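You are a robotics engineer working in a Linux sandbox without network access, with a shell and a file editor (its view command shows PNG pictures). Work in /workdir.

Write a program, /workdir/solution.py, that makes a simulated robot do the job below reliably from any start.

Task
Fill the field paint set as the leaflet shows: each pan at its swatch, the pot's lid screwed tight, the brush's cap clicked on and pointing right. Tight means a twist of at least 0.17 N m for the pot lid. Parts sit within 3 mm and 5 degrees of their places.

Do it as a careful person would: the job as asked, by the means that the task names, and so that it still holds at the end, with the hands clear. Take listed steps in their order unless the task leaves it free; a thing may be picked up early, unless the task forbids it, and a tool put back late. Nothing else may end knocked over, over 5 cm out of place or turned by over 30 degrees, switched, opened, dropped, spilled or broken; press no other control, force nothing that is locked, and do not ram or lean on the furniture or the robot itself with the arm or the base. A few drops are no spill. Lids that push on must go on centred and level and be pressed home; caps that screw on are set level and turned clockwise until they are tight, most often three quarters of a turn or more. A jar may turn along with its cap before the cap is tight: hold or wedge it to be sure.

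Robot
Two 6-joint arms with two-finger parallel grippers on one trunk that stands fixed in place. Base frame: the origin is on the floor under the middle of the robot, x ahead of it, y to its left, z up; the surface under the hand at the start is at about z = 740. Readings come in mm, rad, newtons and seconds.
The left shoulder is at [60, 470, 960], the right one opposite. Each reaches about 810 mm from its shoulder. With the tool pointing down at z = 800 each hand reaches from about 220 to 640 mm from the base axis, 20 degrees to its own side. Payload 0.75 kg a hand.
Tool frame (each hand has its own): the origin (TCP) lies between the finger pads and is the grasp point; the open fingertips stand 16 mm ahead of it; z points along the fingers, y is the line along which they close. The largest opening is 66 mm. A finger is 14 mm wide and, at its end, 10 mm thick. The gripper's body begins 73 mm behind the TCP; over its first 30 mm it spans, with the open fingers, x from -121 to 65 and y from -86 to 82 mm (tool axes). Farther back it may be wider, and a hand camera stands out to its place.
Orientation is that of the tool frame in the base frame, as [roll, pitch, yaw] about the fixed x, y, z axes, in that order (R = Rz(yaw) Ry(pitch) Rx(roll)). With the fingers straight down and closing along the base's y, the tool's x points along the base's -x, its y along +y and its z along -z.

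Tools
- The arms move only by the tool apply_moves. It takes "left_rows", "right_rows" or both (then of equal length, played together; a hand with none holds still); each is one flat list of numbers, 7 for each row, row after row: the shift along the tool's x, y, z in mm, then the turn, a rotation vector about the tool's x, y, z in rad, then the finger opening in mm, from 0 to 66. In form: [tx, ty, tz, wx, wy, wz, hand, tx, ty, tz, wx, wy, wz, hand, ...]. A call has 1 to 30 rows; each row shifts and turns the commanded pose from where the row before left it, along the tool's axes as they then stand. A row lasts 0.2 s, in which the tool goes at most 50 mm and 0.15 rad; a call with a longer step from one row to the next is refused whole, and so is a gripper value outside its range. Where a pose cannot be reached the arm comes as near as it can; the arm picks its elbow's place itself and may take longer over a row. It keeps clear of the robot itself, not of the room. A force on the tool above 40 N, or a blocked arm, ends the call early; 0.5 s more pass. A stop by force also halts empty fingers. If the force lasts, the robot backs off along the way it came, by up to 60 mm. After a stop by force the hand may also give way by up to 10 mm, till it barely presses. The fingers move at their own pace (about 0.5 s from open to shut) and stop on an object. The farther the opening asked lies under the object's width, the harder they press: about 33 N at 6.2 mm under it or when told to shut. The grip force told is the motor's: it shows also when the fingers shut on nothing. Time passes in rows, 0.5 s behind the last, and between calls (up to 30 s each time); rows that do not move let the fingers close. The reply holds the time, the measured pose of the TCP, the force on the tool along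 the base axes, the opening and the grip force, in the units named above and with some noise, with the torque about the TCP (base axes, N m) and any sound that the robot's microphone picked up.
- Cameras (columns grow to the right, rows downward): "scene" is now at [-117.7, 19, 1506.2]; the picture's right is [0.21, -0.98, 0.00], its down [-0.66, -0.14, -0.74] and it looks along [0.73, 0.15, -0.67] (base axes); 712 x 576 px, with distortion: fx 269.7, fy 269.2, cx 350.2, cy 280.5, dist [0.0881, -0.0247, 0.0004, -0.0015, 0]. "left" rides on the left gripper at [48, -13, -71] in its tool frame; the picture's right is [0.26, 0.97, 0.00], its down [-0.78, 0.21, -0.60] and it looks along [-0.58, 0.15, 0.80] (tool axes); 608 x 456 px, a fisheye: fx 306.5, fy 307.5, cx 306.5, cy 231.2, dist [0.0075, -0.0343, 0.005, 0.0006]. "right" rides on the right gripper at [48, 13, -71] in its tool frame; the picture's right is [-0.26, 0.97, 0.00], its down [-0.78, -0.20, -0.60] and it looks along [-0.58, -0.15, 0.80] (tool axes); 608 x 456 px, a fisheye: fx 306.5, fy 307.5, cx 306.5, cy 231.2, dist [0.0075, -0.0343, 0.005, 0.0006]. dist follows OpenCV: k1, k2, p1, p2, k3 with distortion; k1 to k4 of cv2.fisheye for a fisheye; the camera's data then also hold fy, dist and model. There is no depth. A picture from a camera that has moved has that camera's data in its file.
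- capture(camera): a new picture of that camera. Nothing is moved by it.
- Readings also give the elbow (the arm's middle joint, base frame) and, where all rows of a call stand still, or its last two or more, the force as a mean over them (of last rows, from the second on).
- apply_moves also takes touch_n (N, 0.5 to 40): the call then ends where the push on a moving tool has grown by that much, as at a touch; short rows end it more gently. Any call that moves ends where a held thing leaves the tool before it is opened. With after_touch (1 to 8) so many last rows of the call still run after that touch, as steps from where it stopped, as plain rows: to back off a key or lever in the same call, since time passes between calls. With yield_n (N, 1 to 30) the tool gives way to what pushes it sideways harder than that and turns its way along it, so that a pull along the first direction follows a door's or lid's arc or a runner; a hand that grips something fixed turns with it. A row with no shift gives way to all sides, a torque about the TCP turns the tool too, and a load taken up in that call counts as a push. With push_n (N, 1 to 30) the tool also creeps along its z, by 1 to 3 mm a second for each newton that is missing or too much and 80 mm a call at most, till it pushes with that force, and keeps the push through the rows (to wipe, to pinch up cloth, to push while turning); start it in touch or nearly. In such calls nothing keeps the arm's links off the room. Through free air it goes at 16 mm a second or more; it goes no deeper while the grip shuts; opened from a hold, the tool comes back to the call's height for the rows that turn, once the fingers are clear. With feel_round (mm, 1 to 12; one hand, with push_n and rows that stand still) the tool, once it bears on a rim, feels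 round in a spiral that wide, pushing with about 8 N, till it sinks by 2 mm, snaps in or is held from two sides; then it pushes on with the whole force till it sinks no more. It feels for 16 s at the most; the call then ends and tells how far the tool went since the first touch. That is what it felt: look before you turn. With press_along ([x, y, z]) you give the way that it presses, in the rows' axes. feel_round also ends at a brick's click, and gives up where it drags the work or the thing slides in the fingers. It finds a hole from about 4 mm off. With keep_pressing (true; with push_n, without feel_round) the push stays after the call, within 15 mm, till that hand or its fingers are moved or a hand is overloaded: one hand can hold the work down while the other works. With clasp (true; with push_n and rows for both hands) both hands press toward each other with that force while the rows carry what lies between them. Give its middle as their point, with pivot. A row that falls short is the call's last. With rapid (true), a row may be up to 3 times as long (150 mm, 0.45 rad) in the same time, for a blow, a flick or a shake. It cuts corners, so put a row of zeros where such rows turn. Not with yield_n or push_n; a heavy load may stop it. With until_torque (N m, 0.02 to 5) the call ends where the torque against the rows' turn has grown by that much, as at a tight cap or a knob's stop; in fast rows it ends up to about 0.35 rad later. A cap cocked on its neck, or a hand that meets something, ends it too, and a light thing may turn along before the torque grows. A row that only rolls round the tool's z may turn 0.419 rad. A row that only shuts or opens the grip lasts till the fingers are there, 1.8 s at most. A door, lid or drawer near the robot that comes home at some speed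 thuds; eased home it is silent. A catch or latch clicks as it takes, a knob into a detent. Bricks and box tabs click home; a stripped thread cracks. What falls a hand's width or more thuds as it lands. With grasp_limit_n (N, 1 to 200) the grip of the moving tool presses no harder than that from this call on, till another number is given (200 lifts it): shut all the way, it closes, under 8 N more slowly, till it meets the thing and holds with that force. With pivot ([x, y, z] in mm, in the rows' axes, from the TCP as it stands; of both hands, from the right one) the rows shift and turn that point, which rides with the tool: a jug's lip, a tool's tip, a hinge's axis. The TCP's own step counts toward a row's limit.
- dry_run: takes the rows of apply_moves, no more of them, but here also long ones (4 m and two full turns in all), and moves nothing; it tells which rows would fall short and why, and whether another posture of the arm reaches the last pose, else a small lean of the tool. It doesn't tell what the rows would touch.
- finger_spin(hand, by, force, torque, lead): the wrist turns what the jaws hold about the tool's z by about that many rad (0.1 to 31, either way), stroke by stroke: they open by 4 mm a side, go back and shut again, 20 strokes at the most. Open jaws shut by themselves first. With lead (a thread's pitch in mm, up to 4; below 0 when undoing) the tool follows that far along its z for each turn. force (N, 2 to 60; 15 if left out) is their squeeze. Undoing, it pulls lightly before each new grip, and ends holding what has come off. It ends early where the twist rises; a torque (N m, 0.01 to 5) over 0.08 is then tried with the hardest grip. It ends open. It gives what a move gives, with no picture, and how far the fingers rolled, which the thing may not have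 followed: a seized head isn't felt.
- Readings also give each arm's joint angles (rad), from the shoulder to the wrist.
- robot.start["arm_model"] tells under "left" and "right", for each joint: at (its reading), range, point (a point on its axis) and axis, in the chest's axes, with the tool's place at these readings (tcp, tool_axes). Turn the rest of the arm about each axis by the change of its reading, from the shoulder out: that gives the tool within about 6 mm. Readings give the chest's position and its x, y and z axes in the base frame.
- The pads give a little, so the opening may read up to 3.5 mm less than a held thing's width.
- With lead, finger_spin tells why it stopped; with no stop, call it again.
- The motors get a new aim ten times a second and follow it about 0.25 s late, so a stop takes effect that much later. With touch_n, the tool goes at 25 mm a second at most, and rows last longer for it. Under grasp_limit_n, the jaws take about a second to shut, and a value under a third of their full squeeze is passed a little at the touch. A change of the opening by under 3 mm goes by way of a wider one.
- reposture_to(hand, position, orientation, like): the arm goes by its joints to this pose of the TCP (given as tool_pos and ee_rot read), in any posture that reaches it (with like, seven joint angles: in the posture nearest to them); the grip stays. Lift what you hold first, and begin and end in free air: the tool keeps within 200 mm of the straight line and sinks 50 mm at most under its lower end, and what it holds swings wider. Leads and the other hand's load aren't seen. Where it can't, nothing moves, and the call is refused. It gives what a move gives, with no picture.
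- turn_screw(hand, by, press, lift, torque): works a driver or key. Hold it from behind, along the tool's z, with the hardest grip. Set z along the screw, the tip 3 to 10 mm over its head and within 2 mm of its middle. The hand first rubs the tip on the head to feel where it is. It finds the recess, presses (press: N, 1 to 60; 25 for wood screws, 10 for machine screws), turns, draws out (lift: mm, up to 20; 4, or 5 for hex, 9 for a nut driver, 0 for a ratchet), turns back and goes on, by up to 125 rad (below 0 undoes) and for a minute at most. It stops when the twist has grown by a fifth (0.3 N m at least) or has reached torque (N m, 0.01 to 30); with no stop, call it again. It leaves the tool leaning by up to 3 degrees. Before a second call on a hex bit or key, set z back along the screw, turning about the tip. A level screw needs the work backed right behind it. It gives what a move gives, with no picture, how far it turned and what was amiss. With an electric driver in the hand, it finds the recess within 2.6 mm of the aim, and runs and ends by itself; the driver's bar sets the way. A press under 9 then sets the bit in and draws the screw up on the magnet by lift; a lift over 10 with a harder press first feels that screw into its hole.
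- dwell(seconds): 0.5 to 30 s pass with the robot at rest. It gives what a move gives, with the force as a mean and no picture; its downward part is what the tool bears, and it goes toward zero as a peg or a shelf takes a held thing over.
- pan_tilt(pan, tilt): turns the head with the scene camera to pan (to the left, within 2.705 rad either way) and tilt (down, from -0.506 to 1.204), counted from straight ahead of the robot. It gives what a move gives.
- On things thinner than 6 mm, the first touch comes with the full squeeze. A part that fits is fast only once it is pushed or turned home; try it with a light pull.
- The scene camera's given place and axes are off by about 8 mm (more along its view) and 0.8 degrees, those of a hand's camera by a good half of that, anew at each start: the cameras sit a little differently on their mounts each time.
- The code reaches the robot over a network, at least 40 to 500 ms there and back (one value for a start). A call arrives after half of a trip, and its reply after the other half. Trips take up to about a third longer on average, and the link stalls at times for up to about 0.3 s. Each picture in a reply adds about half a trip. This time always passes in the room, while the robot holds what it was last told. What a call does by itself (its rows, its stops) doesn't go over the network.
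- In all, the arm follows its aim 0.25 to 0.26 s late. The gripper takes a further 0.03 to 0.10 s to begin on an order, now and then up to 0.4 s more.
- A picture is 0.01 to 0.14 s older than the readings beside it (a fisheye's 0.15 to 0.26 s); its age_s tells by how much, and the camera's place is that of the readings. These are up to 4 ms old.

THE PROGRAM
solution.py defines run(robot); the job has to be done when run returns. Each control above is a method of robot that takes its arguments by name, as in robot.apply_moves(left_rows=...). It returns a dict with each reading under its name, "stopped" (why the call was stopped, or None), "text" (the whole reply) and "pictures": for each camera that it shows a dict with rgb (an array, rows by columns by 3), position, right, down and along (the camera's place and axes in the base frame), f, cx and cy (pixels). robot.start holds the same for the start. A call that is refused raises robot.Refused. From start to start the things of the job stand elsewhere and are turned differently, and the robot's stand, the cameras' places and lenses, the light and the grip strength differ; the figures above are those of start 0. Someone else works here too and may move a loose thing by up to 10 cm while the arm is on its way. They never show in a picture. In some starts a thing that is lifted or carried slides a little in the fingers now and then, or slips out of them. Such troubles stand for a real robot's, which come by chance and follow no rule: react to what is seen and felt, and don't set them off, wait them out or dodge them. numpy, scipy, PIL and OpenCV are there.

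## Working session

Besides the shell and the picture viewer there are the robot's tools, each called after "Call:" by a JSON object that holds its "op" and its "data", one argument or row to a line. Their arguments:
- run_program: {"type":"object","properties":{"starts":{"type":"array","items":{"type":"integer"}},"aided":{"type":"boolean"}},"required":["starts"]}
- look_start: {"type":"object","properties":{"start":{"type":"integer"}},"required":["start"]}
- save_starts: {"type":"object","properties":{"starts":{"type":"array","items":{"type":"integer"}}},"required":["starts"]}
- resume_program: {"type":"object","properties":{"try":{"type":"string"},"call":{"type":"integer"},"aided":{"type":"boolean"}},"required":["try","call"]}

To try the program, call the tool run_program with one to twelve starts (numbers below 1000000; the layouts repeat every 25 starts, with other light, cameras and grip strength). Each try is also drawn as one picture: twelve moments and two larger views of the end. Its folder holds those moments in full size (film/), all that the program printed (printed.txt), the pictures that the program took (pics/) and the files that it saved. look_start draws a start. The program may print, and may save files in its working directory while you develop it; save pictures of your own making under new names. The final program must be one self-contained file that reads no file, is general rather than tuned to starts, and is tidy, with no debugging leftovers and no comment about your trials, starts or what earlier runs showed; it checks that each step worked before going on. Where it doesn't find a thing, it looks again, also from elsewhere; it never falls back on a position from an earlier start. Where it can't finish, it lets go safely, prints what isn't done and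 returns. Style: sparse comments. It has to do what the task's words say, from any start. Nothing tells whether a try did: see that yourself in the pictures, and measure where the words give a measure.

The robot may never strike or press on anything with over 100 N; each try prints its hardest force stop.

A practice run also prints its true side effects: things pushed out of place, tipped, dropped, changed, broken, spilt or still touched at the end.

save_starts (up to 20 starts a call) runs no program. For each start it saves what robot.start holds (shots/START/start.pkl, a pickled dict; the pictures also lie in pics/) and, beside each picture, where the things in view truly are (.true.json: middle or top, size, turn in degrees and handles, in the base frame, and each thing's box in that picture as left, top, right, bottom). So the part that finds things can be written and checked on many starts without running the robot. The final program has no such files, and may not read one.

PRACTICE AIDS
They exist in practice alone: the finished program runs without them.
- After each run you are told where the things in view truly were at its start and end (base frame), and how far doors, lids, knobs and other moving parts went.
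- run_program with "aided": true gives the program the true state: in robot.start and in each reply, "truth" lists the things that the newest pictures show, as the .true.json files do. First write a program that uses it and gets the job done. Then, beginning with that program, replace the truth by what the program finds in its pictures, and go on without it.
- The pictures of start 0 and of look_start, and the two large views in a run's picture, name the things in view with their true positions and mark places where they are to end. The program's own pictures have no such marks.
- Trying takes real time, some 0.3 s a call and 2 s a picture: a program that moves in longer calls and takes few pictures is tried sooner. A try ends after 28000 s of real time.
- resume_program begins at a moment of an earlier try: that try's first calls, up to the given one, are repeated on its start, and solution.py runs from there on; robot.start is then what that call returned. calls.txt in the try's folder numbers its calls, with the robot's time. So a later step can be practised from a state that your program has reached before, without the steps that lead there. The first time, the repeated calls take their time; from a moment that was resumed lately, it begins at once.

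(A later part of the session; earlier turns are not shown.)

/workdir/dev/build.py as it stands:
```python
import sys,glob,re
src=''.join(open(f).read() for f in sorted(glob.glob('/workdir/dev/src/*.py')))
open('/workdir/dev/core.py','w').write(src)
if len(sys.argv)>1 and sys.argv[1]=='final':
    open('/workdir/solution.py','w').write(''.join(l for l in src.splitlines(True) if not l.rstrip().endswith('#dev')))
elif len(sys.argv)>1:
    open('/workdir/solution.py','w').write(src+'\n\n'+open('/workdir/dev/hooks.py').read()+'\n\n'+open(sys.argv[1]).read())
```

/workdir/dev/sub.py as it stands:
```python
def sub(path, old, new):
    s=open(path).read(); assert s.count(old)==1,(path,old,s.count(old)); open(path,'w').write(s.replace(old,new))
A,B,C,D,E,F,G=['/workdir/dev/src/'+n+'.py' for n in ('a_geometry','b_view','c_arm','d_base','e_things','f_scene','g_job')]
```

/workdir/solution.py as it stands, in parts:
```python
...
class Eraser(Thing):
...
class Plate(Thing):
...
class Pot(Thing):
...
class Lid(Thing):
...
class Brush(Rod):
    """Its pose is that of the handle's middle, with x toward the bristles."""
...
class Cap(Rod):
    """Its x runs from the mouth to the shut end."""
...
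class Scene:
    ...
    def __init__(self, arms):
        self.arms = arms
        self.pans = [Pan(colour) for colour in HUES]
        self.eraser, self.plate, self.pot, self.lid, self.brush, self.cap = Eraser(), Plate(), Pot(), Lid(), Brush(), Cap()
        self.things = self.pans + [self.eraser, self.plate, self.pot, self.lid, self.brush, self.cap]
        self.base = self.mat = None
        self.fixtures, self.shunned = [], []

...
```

```bash
cd /workdir; sed -n 1,560p solution.py
```

```text
"""Fills the field paint set: pans, eraser, mixing plate, pot and lid, brush and cap.

Lengths are in mm and poses are 4x4 matrices in the robot's base frame. A hand's pose is that
of its fingertips, and a thing's pose is that of its middle.
"""
from functools import cached_property
from itertools import chain, product

import cv2
import numpy as np
from scipy.optimize import least_squares
from scipy.spatial.transform import Rotation

inv, norm = np.linalg.inv, np.linalg.norm
DEG = np.pi / 180
UP = np.array([0.0, 0.0, 1.0])
TABLE_Z, MAT_Z, BASE_Z = 740.0, 751.0, 769.0
FIELD = (190.0, 700.0), (-480.0, 520.0)


class Trouble(Exception):
    """A step did not go as meant."""


# ---------------------------------------------------------------- geometry

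def turn(vector):
    return Rotation.from_rotvec(vector).as_matrix()


def rotvec(matrix):
    return Rotation.from_matrix(matrix[..., :3, :3]).as_rotvec()


def frame(position=(0, 0, 0), rotation=np.eye(3)):
    pose = np.eye(4)
    pose[:3, :3], pose[:3, 3] = rotation, position
    return pose


def flat(x, y, z, yaw=0.0):
    return frame((x, y, z), turn(UP * yaw))


def shifted(pose, shift):
    return frame(pose[:3, 3] + shift, pose[:3, :3])


def raised(pose, height):
    return shifted(pose, UP * height)


def carry(pose, points):
    return np.asarray(points, float) @ pose[:3, :3].T + pose[:3, 3]


def yaw_of(pose):
    return np.arctan2(pose[1, 0] - pose[0, 1], pose[0, 0] + pose[1, 1])


def tilt_of(pose):
    return np.arccos(np.clip(pose[2, 2], -1, 1))


def slant(hands):
    """How far fingers point from straight down."""
    return np.arccos(np.clip(-hands[..., 2, 2], -1, 1))


def wrap(angle, period=2 * np.pi):
    return (angle + period / 2) % period - period / 2


def unit(vector):
    return vector / (norm(vector, axis=-1, keepdims=True) + 1e-12)


def apart(a, b):
    return norm(a[:2, 3] - b[:2, 3])


def alike(a, b, distance, angle):
    return norm(a[:3, 3] - b[:3, 3]) < distance and norm(rotvec(inv(a) @ b)) < angle


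def pointing(heading, lean=0.0, roll=0.0):
    """Fingers down with the camera looking toward heading; a lean swings the tips that way."""
    return Rotation.from_euler('xyz', [roll, -lean, heading]).as_matrix() @ np.diag([-1.0, 1, -1])


def corners(size):
    return np.array(list(product((-0.5, 0.5), repeat=3))) * size


# ---------------------------------------------------------------- pictures and edge fitting

ANY, BRIGHTER, DARKER = np.zeros(3), np.full(3, 1 / 3), np.full(3, -1 / 3)


class View:
    """A hand camera's fisheye picture with the camera's pose."""

    def __init__(self, picture, pose):
        self.image = picture['rgb'].astype(np.float32)
        self.focal = np.array([picture['f'], picture['fy']])
        self.centre = np.array([picture['cx'], picture['cy']])
        self.dist = np.r_[picture['dist'][::-1], 1]
        self.pose = pose
        lit = np.zeros(self.image.shape[:2], np.uint8)
        cv2.fillConvexPoly(lit, cv2.convexHull(cv2.findNonZero((self.image.max(2) > 25).astype(np.uint8))), 1)
        self.free = self.lit = cv2.erode(lit, np.ones((9, 9)), borderValue=0)

    @property
    def eye(self):
        return self.pose[:3, 3]

    @cached_property
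    def brightness(self):
        return np.percentile(self.image.max(2)[self.free > 0], 80) / 255

    @cached_property
    def paints(self):
        return paint_masks(self.image)

    def project(self, points):
        local = (np.asarray(points, float) - self.eye) @ self.pose[:3, :3]
        radius = np.hypot(local[..., 0], local[..., 1]) + 1e-9
        angle = np.minimum(np.arctan2(radius, local[..., 2]), 1.5)
        scale = angle * np.polyval(self.dist, angle ** 2) / radius
        return local[..., :2] * scale[..., None] * self.focal + self.centre

    def rays(self, pixels):
        plane = (np.asarray(pixels, float) - self.centre) / self.focal
        angle = radius = norm(plane, axis=-1, keepdims=True)
        for _ in range(8):
            angle = radius / np.polyval(self.dist, angle ** 2)
        return np.concatenate([unit(plane) * np.sin(angle), np.cos(angle)], -1) @ self.pose[:3, :3].T

    def on_level(self, pixels, z):
        rays = self.rays(pixels)
        return self.eye + rays * (z - self.eye[2]) / np.minimum(rays[..., 2:], -0.02)

    def covers(self, points):
        """Whether points lie in the working field and are seen from near and from above."""
        points = np.atleast_2d(points)
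        back = self.eye - points
        within = np.all([(points[..., i] > low) & (points[..., i] < high) for i, (low, high) in enumerate(FIELD)], 0)
        return (within & (norm(back, axis=-1) < 310) & (unit(back)[..., 2] > 0.5)
                & (sample(self.lit, self.project(points), cv2.INTER_NEAREST) > 0))

    def shows(self, points):
        """Whether a thing at each of these points would be in clear view."""
        around = points[:, None] + ring(0, 0, 0, 32, count=8)[:, :3]
        return (self.covers(points) & (norm(points - self.eye, axis=1) < 280)
                & (sample(self.free, self.project(around), cv2.INTER_NEAREST) > 0).all(1))

    def without(self, solids, margin=2):
        """The mask of free pixels less the outlines of these convex solids."""
        free = self.free.copy()
        for points in solids:
            between = (points[:, None] + points[None]).reshape(-1, 3) / 2
            hull = cv2.convexHull(self.project(between).round().astype(np.int32))
            cv2.fillConvexPoly(free, hull, 0)
            cv2.polylines(free, [hull], True, 0, 2 * margin + 1)
        return free


def sample(image, pixels, mode=cv2.INTER_LINEAR):
    grid = np.asarray(pixels, np.float32)
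    values = cv2.remap(image, grid.reshape(len(grid), -1, 2), None, mode)
    return values.reshape(grid.shape[:-1] + image.shape[2:])


def line(a, b, change=ANY, step=3.0, trim=1.5):
    """Edge points: place, direction, and the change of colour from the edge's left to its right."""
    a, b = np.array(a, float), np.array(b, float)
    length, way = norm(b - a), unit(b - a)
    along = np.linspace(trim, length - trim, max(2, round(length / step)))
    return np.c_[a + along[:, None] * way, np.tile(np.r_[way, change], (len(along), 1))]


def rectangle(x, y, z, width, length, change=ANY, step=3.0, trim=1.5):
    ends = [(x + a * width / 2, y + b * length / 2, z) for a, b in ((-1, -1), (1, -1), (1, 1), (-1, 1))]
    return np.vstack([line(ends[i - 1], ends[i], change, step, trim) for i in range(4)])


def ring(x, y, z, radius, change=ANY, count=48):
    angle = np.arange(count) * 2 * np.pi / count
    cos, sin, zero = np.cos(angle), np.sin(angle), np.zeros(count)
    return np.c_[x + radius * cos, y + radius * sin, z + zero, -sin, cos, zero, np.tile(change, (count, 1))]


def outline(points, eye, rounding=0.0, change=ANY, step=2.0):
    """Edge points round a convex solid as seen from eye, with the solid on their left."""
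    rays = points - eye
    ahead = unit(rays.mean(0))
    across = unit(np.cross(ahead, (0.6, 0.8, 0.01)))
    plane = rays @ np.c_[across, np.cross(across, ahead)] / (rays @ ahead)[:, None]
    ends = points[cv2.convexHull(plane.astype(np.float32), returnPoints=False)[:, 0]]
    sides = np.roll(ends, -1, 0) - ends
    starts = np.r_[0, np.cumsum(norm(sides, axis=1))]
    along = np.arange(step / 2, starts[-1], step)
    side = np.searchsorted(starts, along) - 1
    way = unit(sides[side])
    place = ends[side] + way * (along - starts[side])[:, None]
    return np.c_[place + rounding * unit(np.cross(way, eye - place)), way, np.tile(change, (len(way), 1))]


def drum(*levels, axis=2):
    """Points of a round solid with these (height, radius) pairs."""
    return np.roll(np.vstack([ring(0, 0, z, radius, count=36)[:, :3] for z, radius in levels]), axis - 2, 1)


def edge_pixels(view, edges, pose):
    pixels = view.project(carry(pose, edges[:, :3]))
    along = unit(view.project(carry(pose, edges[:, :3] + edges[:, 3:6])) - pixels)
    return pixels, along, along[:, ::-1] * [-1, 1]


def response(steps, change):
    signed = (steps * change).sum(-1)
    return np.where(change.any(-1), signed, norm(steps, axis=-1) / np.sqrt(3))


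def find_edges(view, edges, pose, reach):
    """Where the picture shows each edge point, looking up to reach pixels across it."""
    pixels, along, across = edge_pixels(view, edges, pose)
    offsets = np.arange(-reach - 1.25, reach + 1.3, 0.5)
    grid = pixels[:, None] + across[:, None] * offsets[:, None]
    profile = sum(sample(view.image, grid + along[:, None] * side) for side in (-1.5, 0, 1.5)) / 3
    steps = response(profile[:, 3:] - profile[:, :-3], edges[:, None, 6:])
    offsets = offsets[1:-4] + 0.75
    before, here, after = steps[:, :-2], steps[:, 1:-1], steps[:, 2:]
    peaks = here * ((here >= before) & (here > after))
    best = (np.minimum(peaks, 30 + peaks / 4) * np.exp(-(offsets / (reach + 1)) ** 2)).argmax(1)
    pick = np.arange(len(edges)), best
    bend = np.minimum(before[pick] - 2 * here[pick] + after[pick], -1e-6)
    offset = offsets[best] + 0.25 * np.clip((before[pick] - after[pick]) / bend, -1, 1)
    return pixels + across * offset[:, None], across, peaks[pick]


def pose_jacobian(view, points, pose):
    """Pixels moved for a shift along, and a turn about, each of the pose's own axes."""
    pixels = view.project(carry(pose, points))
    moves = [np.tile(axis, (len(points), 1)) for axis in np.eye(3)] + [np.cross(axis, points) for axis in np.eye(3)]
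    return np.stack([(view.project(carry(pose, points + move * 1e-3)) - pixels) * 1e3 for move in moves], -1)


class Fit:
    """The pose at which a model's edges lie best on a picture, held to a prior by spread."""

    def __init__(self, view, model, prior, spread, reaches, free=None, start=None, faint=4.0):
        free = view.free if free is None else free
        stiffness = np.diag(0.7 / np.square(spread))
        self.pose = prior if start is None else start
        self.seen = self.share = self.support = self.quality = 0.0
        for reach in reaches:
            edges = model(carry(inv(self.pose), view.eye))
            seen = sample(free, view.project(carry(self.pose, edges[:, :3])), cv2.INTER_NEAREST) > 0
            edges = edges[seen]
            if len(edges) < 6:
                return
            found, across, strength = find_edges(view, edges, self.pose, reach)
            trust = np.clip(strength / faint - 0.7, 0, 1)
            slope = np.einsum('ni,nij->nj', across, pose_jacobian(view, edges[:, :3], self.pose))
            for scale in (reach / 2, reach / 3, reach / 5, reach / 6):
                miss = ((found - view.project(carry(self.pose, edges[:, :3]))) * across).sum(1)
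                weight = trust / (1 + (miss / (scale + 0.2)) ** 2)
                back = inv(self.pose) @ prior
                normal = slope.T @ (slope * weight[:, None]) + stiffness
                step = np.linalg.solve(normal, slope.T @ (weight * miss) + stiffness @ np.r_[back[:3, 3], rotvec(back)])
                self.pose = self.pose @ frame(step[:3], turn(step[3:]))
        good = (np.abs(miss) < 0.9) & (strength > faint)
        self.seen, self.share, self.support = seen.mean(), good.mean(), good.sum()
        self.quality = np.mean(trust / (1 + (miss / 0.7) ** 2))


def sweep(view, edges, pose, moves, free=None, blur=1.5, cap=12.0):
    """Scores small moves of a pose (rows of shift and turn) by the picture's slopes on the edges."""
    free = view.free if free is None else free
    smooth = cv2.GaussianBlur(view.image, (0, 0), blur)
    slopes = [cv2.Sobel(smooth, -1, *order, scale=blur / 4) * free[..., None] for order in ((1, 0), (0, 1))]
    pixels, _, across = edge_pixels(view, edges, pose)
    grid = pixels[:, None] + np.einsum('nij,mj->nmi', pose_jacobian(view, edges[:, :3], pose), moves)
    steps = sum(sample(slopes[i], grid) * across[:, i, None, None] for i in (0, 1))
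    return np.clip(response(steps, edges[:, None, 6:]), 0, cap).mean(0)


def grid_of(**spans):
    """All moves made of the given values of x, y, z and yaw."""
    axes = [spans.get(name, [0]) for name in ('x', 'y', 'z', 'roll', 'pitch', 'yaw')]
    return np.stack(np.meshgrid(*axes), -1).reshape(-1, 6).astype(float)


# ---------------------------------------------------------------- arms

TIP = frame((0, 0, 16.5))
OPEN = 66.0
FINGER = [np.array([(-2.3, 0, 0), (7.7, 0, 0), (-2.3, 2, 0), (7.7, 2, 0),
                    (-16.3, 3, -40), (16.2, 3, -40), (-16.3, 18, -40), (16.2, 18, -40)]),
          np.array([(-15.3, 3, -38), (15.7, 3, -38), (-15.3, 24, -38), (16.7, 24, -38), (20.7, 30, -46),
                    (-27.3, 6, -85), (24.7, 6, -85), (-27.3, 45, -85), (24.7, 45, -85)])]
SIGHT = np.array([-np.sin(18 * DEG), 0, np.cos(18 * DEG)])
JOINTS = [0, 1, 3, 4, 5, 6]
WRIST_TURN = 2.8


def fingers(width):
    """The fingers as convex solids in the hand's frame."""
    return [(part + (0, width / 2, 0)) * (1, side, 1) for side in (1, -1) for part in FINGER]


def finger_edges(width):
    y, edges = width / 2 + 0.14, []
    outline = np.array([(13.95, y + 14.07, -30), (7.62, y + 1.89, 0), (7.62, y, 0),
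                        (-2.22, y, 0), (-16.14, y + 3.72, -40)])
    for side in (1, -1):
        for i in (0, 2, 3):
            edges.append(line(*(outline[i:i + 2] * (1, side, 1)), BRIGHTER * side, step=2.0, trim=1.2))
    return np.vstack(edges)


class Chain:
    """An arm's kinematics, for many postures at once."""

    def __init__(self, model, chest):
        self.rest = np.array(model['at'])[JOINTS]
        low, high = np.array(model['range'])[JOINTS].T
        self.lowest = np.maximum(low + 0.04, (-4, -4, 0.12, -1.7, 0.3, -4))
        self.highest = np.minimum(high - 0.04, (4, 4, 4, 1.7, 4, 4))
        self.points = np.array(model['point'])[JOINTS] + chest
        self.axes = unit(np.array(model['axis'])[JOINTS])
        self.end = frame(np.array(model['tcp']) + chest, turn(rotvec(np.array(model['tool_axes']).T))) @ TIP
        self.shoulder, self.clockwise = self.points[1], np.sign(self.axes[5] @ self.end[:3, 2])
        self.wrist = carry(inv(self.end), self.points[4])
        self.reach = norm(self.points[2] - self.points[1]) + norm(self.points[4] - self.points[2])

    def forward(self, q):
        q = np.atleast_2d(q)
        pose = np.tile(np.eye(4), (len(q), 1, 1))
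        axes, points = [], []
        for i, (axis, point) in enumerate(zip(self.axes, self.points)):
            axes.append(pose[:, :3, :3] @ axis)
            points.append(pose[:, :3, :3] @ point + pose[:, :3, 3])
            cross, angle = np.cross(np.eye(3), axis), (q[:, i] - self.rest[i])[:, None, None]
            step = np.tile(np.eye(4), (len(q), 1, 1))
            step[:, :3, :3] += np.sin(angle) * cross + (1 - np.cos(angle)) * (cross @ cross)
            step[:, :3, 3] = point - step[:, :3, :3] @ point
            pose = pose @ step
        pose = pose @ self.end
        axes, points = np.stack(axes, 1), np.stack(points, 1)
        jacobian = np.concatenate([np.cross(axes, pose[:, None, :3, 3] - points), axes], 2)
        return pose, jacobian.transpose(0, 2, 1)

    def pose(self, q):
        return self.forward(q)[0].reshape(np.shape(q)[:-1] + (4, 4))

    def solve(self, poses, seed):
        """Joint angles for the poses, and by how much each is missed."""
        goal = np.reshape(poses, (-1, 4, 4))
        q = np.broadcast_to(seed, (len(goal), 6)).copy()
        weight = np.array([1, 1, 1, 200, 200, 200.0])
        for _ in range(40):
            pose, jacobian = self.forward(q)
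            miss = np.c_[goal[:, :3, 3] - pose[:, :3, 3],
                         rotvec(goal[:, :3, :3] @ pose[:, :3, :3].transpose(0, 2, 1))] * weight
            if np.abs(miss).max() < 0.003:
                break
            slope = (jacobian * weight[:, None]).transpose(0, 2, 1)
            step = np.linalg.solve(slope @ slope.transpose(0, 2, 1) + 4 * np.eye(6), slope @ miss[..., None])[..., 0]
            q += step / np.maximum(1, np.abs(step).max(1, keepdims=True) / 0.3)
        return q.reshape(np.shape(poses)[:-2] + (6,)), np.abs(miss).max(1)

    def stretch(self, poses):
        wrist = poses[..., :3, :3] @ self.wrist + poses[..., :3, 3]
        return norm(wrist - self.shoulder, axis=-1)


class Arm:
    """Moves a hand to true poses, allowing for the joints' offsets and friction."""

    def __init__(self, robot, side):
        self.robot, self.side = robot, side
        self.chain = Chain(robot.start['arm_model'][side], np.array(robot.start['chest position']).round())
        self.offset = np.zeros(6)
        self.way = np.zeros(6)
        self.opening, self.load, self.sounds = OPEN, None, ''
        self.read(robot.start)
        self.outward = np.sign(self.chain.shoulder[1])
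        self.home = frame((300, 420 * self.outward, 930), pointing(0))
        self.command, self.doubt = self.chain.pose(self.q + self.lag(self.q, self.way)), 1.0
        self.stated_mount = self.mount = inv(self.chain.pose(self.q)) @ self.stated(robot.start['pictures'][side])

    @staticmethod
    def stated(picture):
        axes = np.array([picture['right'], picture['down'], picture['along']]).T
        return frame(picture['position'], turn(rotvec(axes)))

    def read(self, reply):
        def get(name):
            return np.array(reply[f'{self.side}_{name}'], float)
        tool = frame(get('tool_pos'), Rotation.from_euler('xyz', get('ee_rot')).as_matrix())
        self.q = self.chain.solve(tool @ TIP, get('joint angles')[JOINTS])[0]
        self.width = float(get('gripper_width'))
        self.force = np.array(reply.get(f'{self.side}_mean force', get('ft_force')), float)
        self.moment = get('moment')
        self.stopped = reply['stopped']
        self.sounds += str(reply.get('heard', ''))

    @property
    def pose(self):
        return self.chain.pose(self.q + self.offset)

    @property
    def holding(self):
        return self.width > self.opening + 2

    def lag(self, q, way):
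        """How far each joint's command leads the joint while it moves the given way."""
        pose, jacobian = (value[0] for value in self.chain.forward(q))
        load = -(jacobian[2, 1] - 130 * np.cross(jacobian[3:, 1], pose[:3, 2])[2]) / 500
        sag = np.array([0, 2.4 - 29.1 * load, -4.5, 0, -1.3, 0])
        return (sag + np.array([2.2, 10 + 10.4 * load, 6, 2.5, 4, 3.3]) * way) * 1e-3

    def postures(self, poses):
        """True joint angles for the poses, with NaN where one is out of comfortable reach."""
        poses = np.reshape(poses, (-1, 4, 4))
        q = np.full((len(poses), 6), np.nan)
        near = self.chain.stretch(poses) < self.chain.reach - 7
        if near.any():
            q[near], miss = self.chain.solve(poses[near], self.chain.rest)
            q[:, 5] = wrap(q[:, 5])
            read = q[near] - self.offset
            fine = (miss < 0.1) & ((read > self.chain.lowest) & (read < self.chain.highest)).all(1)
            q[np.flatnonzero(near)[~fine]] = np.nan
        return q

    def reaches(self, *poses):
        return not np.isnan(self.postures(np.array(poses))).any()

    def raises_shoulder(self, pose):
        q = self.q + self.offset
        return self.chain.solve(pose, q)[0][1] < q[1]

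    def detour(self, poses):
        """A small cost for the way from here to each pose."""
        pose = self.pose
        way = norm(poses[:, :3, 3] - pose[:3, 3], axis=1) + 150 * norm(rotvec(inv(pose) @ poses), axis=1)
        return 2.5 * way / (way + 30) + way / 1000

    def path(self, q, goal, pace):
        """Joint angles from q to a pose: the wrist goes straight and the fingertips rise evenly."""
        start = self.chain.pose(q)
        end = self.chain.solve(goal, q)[0] if alike(start, goal, 45, 0.2) else self.postures(goal)[0]
        if np.isnan(end).any():
            raise Trouble(f'the {self.side} hand cannot reach {goal[:3, 3].round()}')
        rows = max(norm(goal[:3, 3] - start[:3, 3]) / pace, norm(rotvec(inv(start) @ goal)) / 0.14,
                   abs(end - q)[5] / 0.16)
        ramp = min(3, int(2 * rows))
        speeds = np.r_[np.linspace(0, 1, ramp // 2 + 2)[1:-1], np.ones(max(1, int(rows))),
                       np.linspace(1, 0, ramp + 2)[1:-1] ** 1.5]
        share = (np.cumsum(speeds) / speeds.sum())[:, None]
        seeds = q + share * (end - q)
        poses = self.chain.pose(seeds)
        wrists = [carry(pose, self.chain.wrist) for pose in (start, goal)]
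        poses[:, :3, 3] = wrists[0] + share * (wrists[1] - wrists[0]) - poses[:, :3, :3] @ self.chain.wrist
        poses[:, 2, 3] = start[2, 3] + share[:, 0] * (goal[2, 3] - start[2, 3])
        return self.chain.solve(poses, seeds)[0]

    def rows_to(self, command):
        step = inv(self.command @ inv(TIP)) @ command @ inv(TIP)
        count = int(max(norm(step[:3, 3]) / 49, norm(rotvec(step)) / 0.148)) + 1
        spin = rotvec(step) / count
        self.command = command
        return [[*(turn(-i * spin) @ step[:3, 3] / count), *spin, self.opening] for i in range(count)]

    def go(self, *poses, pace=36.0, rest=1, touching=False):
        """Goes through poses at a pace in mm a row, and rests for some rows."""
        postures, rows = [self.q + self.offset], []
        for pose in poses:
            postures += list(self.path(postures[-1], pose, pace))
        for before, q in zip(postures, postures[1:]):
            self.way = np.clip(self.way + (q - before) / 1e-3, -1, 1)
            rows += self.rows_to(self.chain.pose(q - self.offset + self.lag(q, self.way)))
        self.play(rows + self.pause(rest))
        if not (touching or self.stopped):
            self.learn_miss(self.chain.pose(postures[-1] - self.offset))

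    def grip(self, opening):
        self.opening = float(np.clip(opening, 0, OPEN))
        self.play(self.pause(2))

    def pause(self, rows):
        return [[0.0] * 6 + [self.opening]] * rows

    def learn_miss(self, aim):
        """Takes part of a free move's miss as an error in the believed command."""
        pose = self.chain.pose(self.q)
        self.command = frame(self.command[:3, 3] + self.doubt * (pose[:3, 3] - aim[:3, 3]),
                             turn(self.doubt * rotvec(pose @ inv(aim))) @ self.command[:3, :3])
        self.doubt = max(0.35, self.doubt / 1.7)

    def play(self, rows, **options):
        for i in range(0, len(rows), 30):
            try:
                self.read(self.robot.apply_moves(**{f'{self.side}_rows': np.ravel(rows[i:i + 30]).tolist()}, **options))
            except self.robot.Refused as refusal:
                self.stopped = f'refused: {refusal}'
            if self.stopped or 'push_n' in options:
                self.command, self.way, self.doubt = self.chain.pose(self.q), np.zeros(6), 1.0
            if self.stopped:
                break

    def roll(self, angle, step, rest=1, **options):
        """Turns the hand about the fingers' axis, clockwise as seen from behind it."""
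        count = int(abs(angle) / step) + 1
        self.command = self.command @ flat(0, 0, 0, angle)
        self.play([[0, 0, 0, 0, 0, angle / count, self.opening]] * count + self.pause(rest), **options)

    def wound_back(self, pose):
        """The pose, rolled about the fingers' axis as far anticlockwise as the wrist allows."""
        q = self.chain.solve(pose, self.chain.rest)[0]
        q[5] = self.offset[5] - WRIST_TURN * self.chain.clockwise
        return self.chain.pose(q)

    def room_to_roll(self, poses):
        return WRIST_TURN - self.chain.clockwise * (self.postures(poses) - self.offset)[:, 5]

    def facing(self, point, distance, rotation):
        return frame(point - rotation @ (self.mount[:3, 3] * (1, 0, 1) + distance * SIGHT), rotation)

    def viewpoint(self, point, distance, swing=0.0, lean=0.0, roll=0.0):
        """A pose in reach, as near to the one asked as may be, that has the point in clear view; or None."""
        out = point - self.chain.shoulder
        heading = np.arctan2(out[1], out[0])
        for more, share in product(np.arange(0, 56, 4) * DEG, (1, 0.6, 0.3)):
            pose = self.facing(point, distance, pointing(heading + swing * share, lean + more, roll))
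            if self.chain.stretch(pose) < self.chain.reach - 20 and self.reaches(pose):
                return pose
        return None

    def look(self):
        for _ in range(3):
            picture = self.robot.capture(camera=self.side)['pictures'][self.side]
            if norm((self.chain.pose(self.q) @ self.stated_mount)[:3, 3] - picture['position']) < 5:
                break
            self.read(self.robot.dwell(seconds=0.5))
        return self.view(picture, self.q, self.width)

    def view(self, picture, q, width):
        hand = self.chain.pose(q + self.offset)
        view = View(picture, hand @ self.mount)
        view.arm, view.picture, view.q, view.width, view.hand = self, picture, q, width, hand
        view.free = view.without([carry(hand, part) for part in fingers(width)], 3)
        return view

    def find_fingers(self, views):
        """Finds where the camera sits from the open fingers' outline, which all these views share."""
        view = View(views[0].picture, self.stated_mount)
        view.image = np.minimum(np.max([v.image for v in views], 0), 170)
```

```bash
cd /workdir/dev; python3 - <<'EOF'
from sub import *
sub(F,"""        self.eraser, self.plate, self.pot, self.lid, self.brush, self.cap = Eraser(), Plate(), Pot(), Lid(), Brush(), Cap()
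""","""        self.eraser, self.plate = Eraser(), Plate()
        self.pot, self.lid, self.brush, self.cap = Pot(), Lid(), Brush(), Cap()
""")
EOF
python3 build.py final; python3 lint.py; sed -n 560,1010p ../solution.py
```

```text
unused ['run', 'album', '_']
undefined []
calibrate {'album'}
long []
2118 lines
        view.image = np.minimum(np.max([v.image for v in views], 0), 170)
        edges = finger_edges(views[0].width)
        moves = grid_of(x=np.arange(-12, 12.1, 1), y=np.arange(-12, 12.1, 1), z=np.arange(-14, 14.1, 2))
        start = frame(moves[sweep(view, edges, np.eye(4), moves, blur=2.5, cap=30).argmax(), :3])
        fit = Fit(view, lambda eye: edges, np.eye(4), (5, 5, 7, 0.004, 0.004, 0.004), (9, 6, 4, 2, 2),
                  start=start, faint=10)
        if fit.share > 0.6:
            self.mount = inv(fit.pose) @ self.stated_mount
        return fit.share > 0.6


# ---------------------------------------------------------------- the paint set's base

# Hues of the swatches from left to right; the base's x runs to the right, its z starts at its top.
HUES = {'yellow': 55, 'orange': 31, 'red': 2, 'pink': 328, 'purple': 268,
        'blue': 225, 'teal': 177, 'green': 108, 'brown': 18}
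SWATCHES = np.array([((i - 4) * 23.0, 68.2, 0) for i in range(9)])
GROOVE_Y, GROOVE_END, GROOVE_WIDTH = -71.0, -20.2, 13.3
BASE_SIZE = np.array([226.0, 170.0, 18.0])
HOLLOWS = {f'{name} pan': (x, 34.0, 19.8, 30.8) for name, x in zip(HUES, SWATCHES[:, 0])}
HOLLOWS.update({'mixing plate': (-58.0, -28.0, 86.2, 49.3), 'eraser': (17.0, -28.0, 25.2, 37.2),
                'pot': (76.0, -28.0, 43.2, 43.2)})
DEPTH = 5.0
STRIP_EDGES = rectangle(0, 68.2, 0, 212, 24, DARKER, step=4)
OUTER_EDGES = rectangle(0, 0, 0, *BASE_SIZE[:2], BRIGHTER, step=5)
HOLLOW_EDGES = np.vstack([ring(x, y, 0, w / 2, BRIGHTER, 36)
                          if name == 'pot' else rectangle(x, y, 0, w, l, BRIGHTER, step=4)
                          for name, (x, y, w, l) in HOLLOWS.items()]
                         + [rectangle(46.4, GROOVE_Y, 0, 133.2, GROOVE_WIDTH, BRIGHTER, step=5)])
HOLLOW_EDGES = HOLLOW_EDGES[HOLLOW_EDGES[:, 0] < 112]


def on_base(base, pose):
    return (np.abs(carry(inv(base), pose[:3, 3])[:2]) < BASE_SIZE[:2] / 2).all()


def base_edges(eye):
    facing = (np.cross(OUTER_EDGES[:, 3:6], UP) * (eye - OUTER_EDGES[:, :3])).sum(1) > 0
    return np.vstack([STRIP_EDGES, HOLLOW_EDGES, OUTER_EDGES[~facing]])


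def paint_masks(image):
    """For each paint, the pixels that may be of its colour."""
    hue, saturation, value = cv2.split(cv2.cvtColor(image / 255, cv2.COLOR_RGB2HSV))
    off = {name: np.abs(wrap(hue - centre, 360)) for name, centre in HUES.items()}
    bright = value / np.percentile(value, 75)
    masks = {name: (off[name] < 22) & (saturation > 0.3) & (bright > 0.25) for name in HUES}
    masks['yellow'] = (off['yellow'] < 11) & (saturation > 0.5) & (bright > 0.6)
    masks['orange'] = (off['orange'] < 14) & (saturation > 0.6) & (bright > 0.75)
    masks['red'] = (off['red'] < 10) & (saturation > 0.6) & (bright > 0.55)
    masks['pink'] &= np.abs(wrap(hue - 322, 360)) < 24
    masks['brown'] = (off['brown'] < 13) & (saturation > 0.5) & (bright < 0.8) & (bright > 0.15)
    return masks


def blobs(mask, least):
    count, labels, stats, centres = cv2.connectedComponentsWithStats(mask.astype(np.uint8), connectivity=4)
    return ((centres[i], labels == i) for i in range(1, count) if stats[i, 4] >= least)


def swatch_rows(view):
    """Colours that stand in a row as the swatches do: the base's rough pose, their order and pixels."""
    marks = [(i, centre) for i, name in enumerate(list(HUES)[:8])
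             for centre, _ in blobs(view.paints[name] & (view.free > 0), 14)]
    if len(marks) < 3:
        return []
    order, pixels = np.array([mark[0] for mark in marks]), np.array([mark[1] for mark in marks])
    places = view.on_level(pixels, BASE_Z)[:, :2]
    rows, best = [], []
    for a, b in zip(*np.nonzero(order[None] > order[:, None] + 1)):
        step = (places[b] - places[a]) / (order[b] - order[a])
        if 18 < norm(step) < 29:
            miss = norm(places - places[a] - np.outer(order - order[a], step), axis=1)
            middle = places[a] + (4 - order[a]) * step
            pose = flat(*middle, BASE_Z, np.arctan2(step[1], step[0])) @ frame(-SWATCHES[4])
            rows.append((np.maximum(0, 5 - miss).sum(), miss < 4, pose))
    for _, member, pose in sorted(rows, key=lambda row: -row[0]):
        if member.sum() >= 3 and all(apart(pose, other[0]) > 20 for other in best):
            best.append((pose, order[member], pixels[member]))
    return best[:2]


def hidden(view, pose, filling, margin):
    return view.without([carry(pose @ thing.seat, thing.solid) for thing in filling], margin)


def base_from_swatches(view, rough, order, pixels, filling):
    """Fits the swatches, then the edges ever farther from them."""
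    def misses(x):
        moved = rough @ frame(x[:3], turn(x[3:]))
        return np.r_[(view.project(carry(moved, SWATCHES[order])) - pixels).ravel(), x[:3] / 20, x[3:] / 0.03]

    x = least_squares(misses, np.zeros(6), loss='soft_l1').x
    pose = prior = rough @ frame(x[:3], turn(x[3:]))
    spread = (10, 10, 10, 0.04, 0.04, 0.05)
    free = hidden(view, pose, filling, 4)
    pose = Fit(view, lambda eye: STRIP_EDGES, prior, spread, (8, 5), free).pose
    for radius in (45, 60, 80, 110, 150):
        def nearby(eye):
            edges = base_edges(eye)
            return edges[norm(edges[:, None, :3] - SWATCHES[order], axis=2).min(1) < radius]
        pose = Fit(view, nearby, prior, spread, (5, 3), free, pose).pose
    return pose


def swatches_agree(view, pose, free):
    pixels = view.project(carry(pose, SWATCHES[:8]))
    seen = sample(free, pixels, cv2.INTER_NEAREST) > 0
    hue = cv2.cvtColor(sample(view.image, pixels)[None] / 255, cv2.COLOR_RGB2HSV)[0, :, 0]
    right = np.abs(wrap(hue - list(HUES.values())[:8], 360)) < 25
    return right[seen].sum() >= 0.6 * seen.sum()


def filled_edges(view, pose, filling):
    """The base's edges that the things in it leave in view, and the marks on those things."""
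    parts = [(base_edges(carry(inv(pose), view.eye)), filling)]
    parts += [(thing.marks + np.r_[thing.seat[:3, 3], np.zeros(6)], [other for other in filling if other.size[2] > 20])
              for thing in filling if len(thing.marks)]
    return np.vstack([edges[sample(hidden(view, pose, things, 2), view.project(carry(pose, edges[:, :3])),
                                   cv2.INTER_NEAREST) > 0]
                      for edges, things in parts])


def fit_base(view, guess, filling, span):
    """The pose of the base, with these things in it, within span of a guess, or None."""
    edges = filled_edges(view, guess, filling)
    if len(edges) < 60:
        return None
    steps = np.linspace(-span, span, 13)
    moves = grid_of(x=steps, y=steps, yaw=steps[::2] / 200)
    move = moves[sweep(view, edges, guess, moves).argmax()]
    start = guess @ frame(move[:3], turn(move[3:]))
    edges = filled_edges(view, start, filling)
    if len(edges) < 60:
        return None
    fit = Fit(view, lambda eye: edges, start, (10, 10, 1, 0.004, 0.004, 0.05), (4, 4, 3, 2, 2))
    if fit.support > 60 and fit.share > 0.6 and swatches_agree(view, fit.pose, hidden(view, fit.pose, filling, 2)):
        return fit
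    return None


def find_base(view, guess=None, filling=()):
    fit = None if guess is None else fit_base(view, guess, filling, 6.0)
    if fit is None or fit.share < 0.75:
        guesses = [guess] * (guess is not None) + [base_from_swatches(view, *row, filling) for row in swatch_rows(view)]
        fits = [fit_base(view, start, filling, 1.5) for start in guesses]
        fit = max(filter(None, fits + [fit]), key=lambda f: f.support, default=None)
    return fit


def calibrate(arms, sightings):
    """Sets joint offsets and camera turns so that the base is seen level, at its height and at rest."""
    owner = np.array([arms.index(arm) for arm, _, _ in sightings])
    joints, seen = (np.array([sighting[i] for sighting in sightings]) for i in (1, 2))
    turned = [rotvec(arm.mount @ inv(arm.stated_mount)) for arm in arms]

    def misses(x):
        poses = np.empty_like(seen)
        for i, (arm, part) in enumerate(zip(arms, x.reshape(2, 9))):
            if (owner == i).any():
                mount = frame(rotation=turn(part[6:] - turned[i])) @ arm.mount
                poses[owner == i] = arm.chain.pose(joints[owner == i] + part[:6]) @ mount @ seen[owner == i]
        yaws = np.arctan2(poses[:, 1, 0], poses[:, 0, 0])
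        prior = x.reshape(2, 9) / (0.015, 0.05, 0.05, 0.05, 0.05, 0.05, 0.007, 0.007, 0.007)
        return np.r_[poses[:, :2, 2].ravel() / 0.004, (poses[:, 2, 3] - BASE_Z) / 0.7,
                     np.diff(poses[:, :2, 3], axis=0).ravel(), wrap(np.diff(yaws)) / 0.005, prior.ravel()]

    x = np.ravel([np.r_[arm.offset, spin] for arm, spin in zip(arms, turned)])
    for loss in ('soft_l1', 'cauchy'):
        x = least_squares(misses, x, loss=loss, f_scale=2.0, x_scale=0.01, max_nfev=15).x
    for arm, part, spin in zip(arms, x.reshape(2, 9), turned):
        arm.offset, arm.mount = part[:6], frame(rotation=turn(part[6:] - spin)) @ arm.mount


# ---------------------------------------------------------------- the loose things

PIXEL = 1.5
SKEWS = (-26 * DEG, -13 * DEG, 13 * DEG, 26 * DEG)
WAYS = np.array([(-1.0, 1), (-1, -1), (1, 1), (1, -1)])


def level_picture(view, z):
    """The picture as a plan at height z: its logarithm, where it is free, and each pixel's place."""
    spans = [np.arange(max(low, at - 240), min(high, at + 240), PIXEL) for (low, high), at in zip(FIELD, view.eye)]
    places = np.stack(np.meshgrid(*spans, [z]), -1)[:, :, 0]
    if min(places.shape[:2]) < 80:
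        return None
    pixels = view.project(places)
    free = view.covers(places) & (sample(view.free, pixels, cv2.INTER_NEAREST) > 0)
    return (np.log(sample(view.image, pixels) + 8), free, places) if free.sum() > 1000 else None


def ridges(plan):
    return np.minimum(cv2.morphologyEx(plan[..., 2], cv2.MORPH_TOPHAT, np.ones((5, 5))), 0.2)


def colours_at(view, pose, **spans):
    """Hue, saturation and value of the picture on a grid of a thing's points."""
    colours = sample(view.image, view.project(carry(pose, grid_of(**spans)[:, :3])))
    return cv2.cvtColor(colours[None] / 255, cv2.COLOR_RGB2HSV)[0].T


def oblongs(view, mask, size):
    """Level poses for the mask's blobs that are about as large as the top of a box."""
    for _, blob in blobs(mask & (view.free > 0), 25):
        border = max(cv2.findContours(blob.astype(np.uint8), cv2.RETR_EXTERNAL, cv2.CHAIN_APPROX_NONE)[0], key=len)
        points = view.on_level(border[:, 0], MAT_Z + size[2])[:, :2].astype(np.float32)
        centre, sides, angle = cv2.minAreaRect(points)
        shares = np.sort(sides) / size[:2]
        if 0.6 < shares.min() and shares.max() < 1.27 and cv2.contourArea(points) > 0.65 * np.prod(sides):
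            yield flat(*centre, MAT_Z + size[2] / 2, (angle + 90 * (sides[0] > sides[1])) * DEG)


class Thing:
    """A part of the set, with its looks, the ways to hold it and its place in the base.

    period is the turn about z that leaves it the same, or 0 if any does; bite is how far above
    its bottom the fingertips end; headings are those from which the jaws can take it.
    """
    period = likeness = np.pi
    faint, least, clarity, flat_top, bite, rise, let_go = 4.0, 0.72, 0.7, True, 8.5, 3.3, 6.0
    floors, tilts = (MAT_Z, TABLE_Z, BASE_Z - DEPTH, BASE_Z), [(0, 0)]
    headings, leans = np.arange(4) * np.pi / 2, np.array([-16, -8, 0, 8, 16, 24, 31, 38, 45]) * DEG
    skews, marks, fastening, give = (), (), None, 4.5
    leeway = 0.7, 0.7, 0.7, 0.015, 0.015, 0.03

    def __init__(self):
        self.pose = self.held = self.last_seen = self.trouble = None
        self.placed, self.fast, self.seen_from, self.share, self.turned = False, False, np.inf, 1.0, np.eye(4)
        self.misses = {'left': 0, 'right': 0}
        if self.name in HOLLOWS:
            self.seat = flat(*HOLLOWS[self.name][:2], self.size[2] / 2 - DEPTH)
            self.room = np.array(HOLLOWS[self.name][2:])

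    @property
    def done(self):
        return self.placed and (self.fast or not self.fastening)

    @property
    def solid(self):
        return corners(self.size)

    @cached_property
    def hull(self):
        """Points all over its bounding box."""
        spans = zip('xyz', self.solid.min(0), self.solid.max(0))
        return grid_of(**{axis: np.linspace(low, high, 2 + int((high - low) / 20)) for axis, low, high in spans})[:, :3]

    @property
    def box(self):
        low, high = self.solid.min(0), self.solid.max(0)
        return self.pose @ frame((low + high) / 2), high - low, not self.period

    @property
    def turns(self):
        return np.array([flat(0, 0, 0, yaw) for yaw in np.arange(0, 6.2, self.period or np.pi / 8)])

    def grips(self):
        """Hand poses in the thing's frame; those askew are for what lies far off."""
        angles = list(product(self.headings, self.leans))
        angles += [(heading + skew, lean)
                   for heading, skew, lean in product(self.headings, self.skews, self.leans[-3:])]
        return np.array([flat(0, 0, 0, heading) @ self.grip(lean) for heading, lean in angles])

    def grip(self, lean):
        return frame((3 * np.tan(lean), 0, self.bite - self.size[2] / 2 + 7 * abs(np.sin(lean))), pointing(0, lean))

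    def widths(self, grips):
        return np.where(np.abs(grips[..., 0, 1]) > 0.7, *self.size[:2])

    def spans(self, grips):
        return self.widths(grips) + 25 * self.skew(grips)

    def skew(self, grips):
        return np.abs(grips[..., :2, 1]).min(-1) * bool(self.skews)

    def squared(self, held):
        """Its pose in the hand once the jaws have centred it and turned it to face them."""
        if not self.period:
            held = held @ flat(0, 0, 0, np.arctan2(-held[1, 0], held[1, 1]))
        jaw = held[1, :3]
        face = np.sign(jaw) * (np.abs(jaw) == np.abs(jaw).max())
        return frame(held[:3, 3] * (1, 0, 1), held[:3, :3] @ turn(np.cross(face, jaw)))

    def update(self, fit, view):
        """Takes a new pose, turned as much like the old one as the thing's shape allows."""
        pose, self.share = fit.pose, fit.share
        if self.pose is not None:
            back = yaw_of(inv(pose) @ self.pose)
            pose = pose @ flat(0, 0, 0, back - wrap(back, self.likeness) if self.period else back)
        self.pose, self.last_seen, self.seen_from = pose, pose[:3, 3], norm(view.eye - pose[:3, 3])

    def lose(self):
        self.pose, self.held, self.placed, self.fast, self.seen_from = None, None, False, False, np.inf

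    def corner(self, way):
        return np.r_[(way if self.period else unit(way)) * self.size[:2] / 2, -self.size[2] / 2]

    def tipped(self, way, inset, depth):
        """Its pose in the base, tipped so that a bottom corner leads into the hollow, inset from the walls."""
        lead = self.corner(way)[:2] * 2 / self.size[:2]
        slope = lead * self.rise / self.size[:2]
        rotation = turn((-slope[1], slope[0], 0))
        place = np.r_[self.seat[:2, 3] + lead * (self.room / 2 - inset), -depth]
        return frame(place - rotation @ self.corner(way), rotation)

    def ways(self, scene):
        return WAYS

    def arrival(self, way):
        return self.tipped(way, 0.5, 3.5)

    def waiting(self, way):
        """Its pose in the base while the hand's camera looks for the base."""
        return raised(self.arrival(way), 24)

    def stations(self, way):
        return [self.arrival(way)]

    def outcomes(self):
        """The poses it may have come to rest in, counted from its place: in it, on top, or with one side on the rim."""
        yield np.eye(4)
        yield from (frame((*2 * way, DEPTH)) for way in WAYS)
        for way in np.vstack([np.eye(3)[:2], -np.eye(3)[:2]]):
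            length = self.size @ abs(way)
            low = -way * length / 2 - UP * self.size[2] / 2
            rotation = turn(np.cross(way, UP) * np.arcsin(DEPTH / (length - 1.5)))
            yield frame(low + 2 * way - rotation @ low, rotation)

    def fits_in(self, off):
        """Whether a pose, counted from its place, is near enough."""
        rise = np.ptp(carry(off, corners(self.size * (1, 1, 0)))[:, 2])
        return norm(off[:3, 3]) < 2.5 and rise < 2.7

    def fit_in_hand(self, view, held):
        """Its fit at a pose in the hand, or nearby if it has plainly slid between the pads."""
        best = still = self.fit(view, view.hand @ held, (0.15, 0.15, 0.15, 0.004, 0.004, 0.004), (9, 6, 4, 3, 2, 2))
        jaw = np.abs(held[1, :3])
        for slide in ((0, 0, 0), (4, 0, 0), (-4, 0, 0), (0, 0, 4), (0, 0, -4), (4, 0, 6), (-4, 0, 6)):
            if best.share > 0.82:
                break
            fit = self.fit(view, view.hand @ shifted(held, slide), np.r_[2 - 1.5 * jaw, 0.02 + 0.06 * jaw],
                           (10, 7, 4, 3, 2, 2))
            best = max(best, fit, key=lambda f: f.quality + 0.12 * (f is still))
        return best

    def meets(self, scene):
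        """The things that the hand may come close to as this one goes in."""
        return [self]

    def awkwardness(self, grips):
        return (np.maximum(0, slant(grips) - 0.35) / 0.12) ** 2 + (self.skew(grips) / 0.07) ** 2

    def fit(self, view, guess, spread, reaches):
        paint_in_hand = isinstance(self, Pan) and self.held is not None
        return Fit(view, self.edges, guess, spread, reaches, view.lit if paint_in_hand else None, faint=self.faint)

    def looks_right(self, view, pose):
        return True

    def guesses(self, view, base):
        """Where a plan of the picture is most like the thing's pattern."""
        level = level_picture(view, MAT_Z + self.size[2] - 2)
        if level is None:
            return
        plan, free, places = level
        feature = self.feature(plan).astype(np.float32)
        weight = cv2.blur(free.astype(np.float32), (41, 41)) + 1e-6
        feature = cv2.GaussianBlur(np.where(free, feature, cv2.blur(feature * free, (41, 41)) / weight), (0, 0), 1)
        half = int(norm(self.size[:2]) / 2 / PIXEL) + 7
        x, y = np.meshgrid(*[np.arange(-half, half + 1) * PIXEL] * 2)
        yaws = np.arange(0, np.pi if self.period else 0.01, 5 / self.size.max())
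        patterns = [self.pattern(x * np.cos(yaw) + y * np.sin(yaw), y * np.cos(yaw) - x * np.sin(yaw)) for yaw in yaws]
        scores = np.array([cv2.filter2D(feature, -1, pattern.astype(np.float32)) for pattern in patterns])
        best = scores.max(0) * free
        least = 0.5 * best.max()
        for _ in range(4):
            row, column = np.unravel_index(best.argmax(), best.shape)
            guess = flat(*places[row, column, :2], MAT_Z + self.size[2] / 2, yaws[scores[:, row, column].argmax()])
            if best[row, column] > least and self.looks_right(view, guess):
                yield from [guess, guess @ flat(0, 0, 0, np.pi)][:1 + (self.period > np.pi)]
            cv2.circle(best, (int(column), int(row)), 12, 0, -1)

    def settle(self, view, guess, base, likely):
        """The best fit near a guess: level, preferably on the floor nearest a likely height, or else aslant."""
        top = np.array([0, 0, self.size[2] / 2 * self.flat_top])
        pixel = view.project(carry(guess, top))

        def resting(floor, tilt=(0, 0)):
            rotation = turn(UP * yaw_of(guess)) @ turn((*tilt, 0))
            return frame(view.on_level(pixel, floor + self.size[2] / 2 + top[2]) - rotation @ top, rotation)

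        floors = [floor for floor in self.floors if (floor > MAT_Z + 10) == on_base(base, resting(floor))] or [MAT_Z]
        floors.sort(key=lambda floor: abs(floor - likely))
        fits = [self.fit(view, resting(floor), (5, 5, 1.2, 0.008, 0.008, 0.15), (7, 5, 3, 2, 2)) for floor in floors]
        vague = (norm(view.eye - guess[:3, 3]) / 450) ** 2
        level = max(fits, key=lambda fit: fit.quality + vague * (fit is fits[0]))
        if not 0.25 < level.quality < 0.85:
            return level
        fits = [self.fit(view, resting(np.mean(floors[:2]) + 2, tilt), (5, 5, 4, 0.1, 0.1, 0.15), (8, 5, 4, 3, 2, 2))
                for tilt in self.tilts]
        favour = max(0.12, vague * self.accepts(view, level))
        return max([level] + fits, key=lambda fit: fit.quality + favour * (fit is level))

    def accepts(self, view, fit):
        place = fit.pose[:3, 3]
        return (fit.share > self.least and fit.share * fit.seen > self.least - 0.1
                and TABLE_Z - 5 < place[2] < BASE_Z + 50
                and view.covers(place) and self.looks_right(view, fit.pose))

    def find(self, view, base):
        """The fit of the thing wherever this picture shows it, or None."""
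        fits = [self.settle(view, guess, base, self.floors[0]) for guess in self.guesses(view, base)]
        return max((fit for fit in fits if self.accepts(view, fit)),
                   key=lambda fit: fit.quality * fit.seen, default=None)


def contrast(inside, around):
    """A pattern that sums to the difference between two regions."""
    around = around & ~inside
    return inside / inside.sum() - around / around.sum()


class Pan(Thing):
    size = np.array([19.0, 30.0, 13.0])
    faint, clarity, skews = 12.0, 0.87, SKEWS

    def __init__(self, colour):
        self.name, self.colour = f'{colour} pan', colour
        lack = 1.1 - cv2.cvtColor(np.float32([[(HUES[colour], 0.85, 0.85)]]), cv2.COLOR_HSV2RGB)[0, 0]
        self.marks = rectangle(0, 0, 6.5, 17.05, 28.05, lack / lack.sum(), step=1.5)
        super().__init__()

    def ways(self, scene):
        """Toward a filled neighbour, so that the raised side hangs over an empty slot."""
        after = scene.pans[scene.pans.index(self) + 1:][:1]
        return WAYS[2:] if after and after[0].placed else WAYS[:2]

    def awkwardness(self, grips):
        return super().awkwardness(grips) + 4 * (self.widths(grips) < 25)

    def edges(self, eye):
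        return self.marks

    def fit_in_hand(self, view, held):
        """Blur makes the paint look smaller and so farther off: the distance counts only after a plain slide."""
        fit = super().fit_in_hand(view, held)
        ray, back = unit(fit.pose[:3, 3] - view.eye), (view.hand @ held - fit.pose)[:3, 3]
        if norm(np.cross(ray, back)) < 2.2:
            fit.pose = shifted(fit.pose, ray * (back @ ray))
        return fit
```

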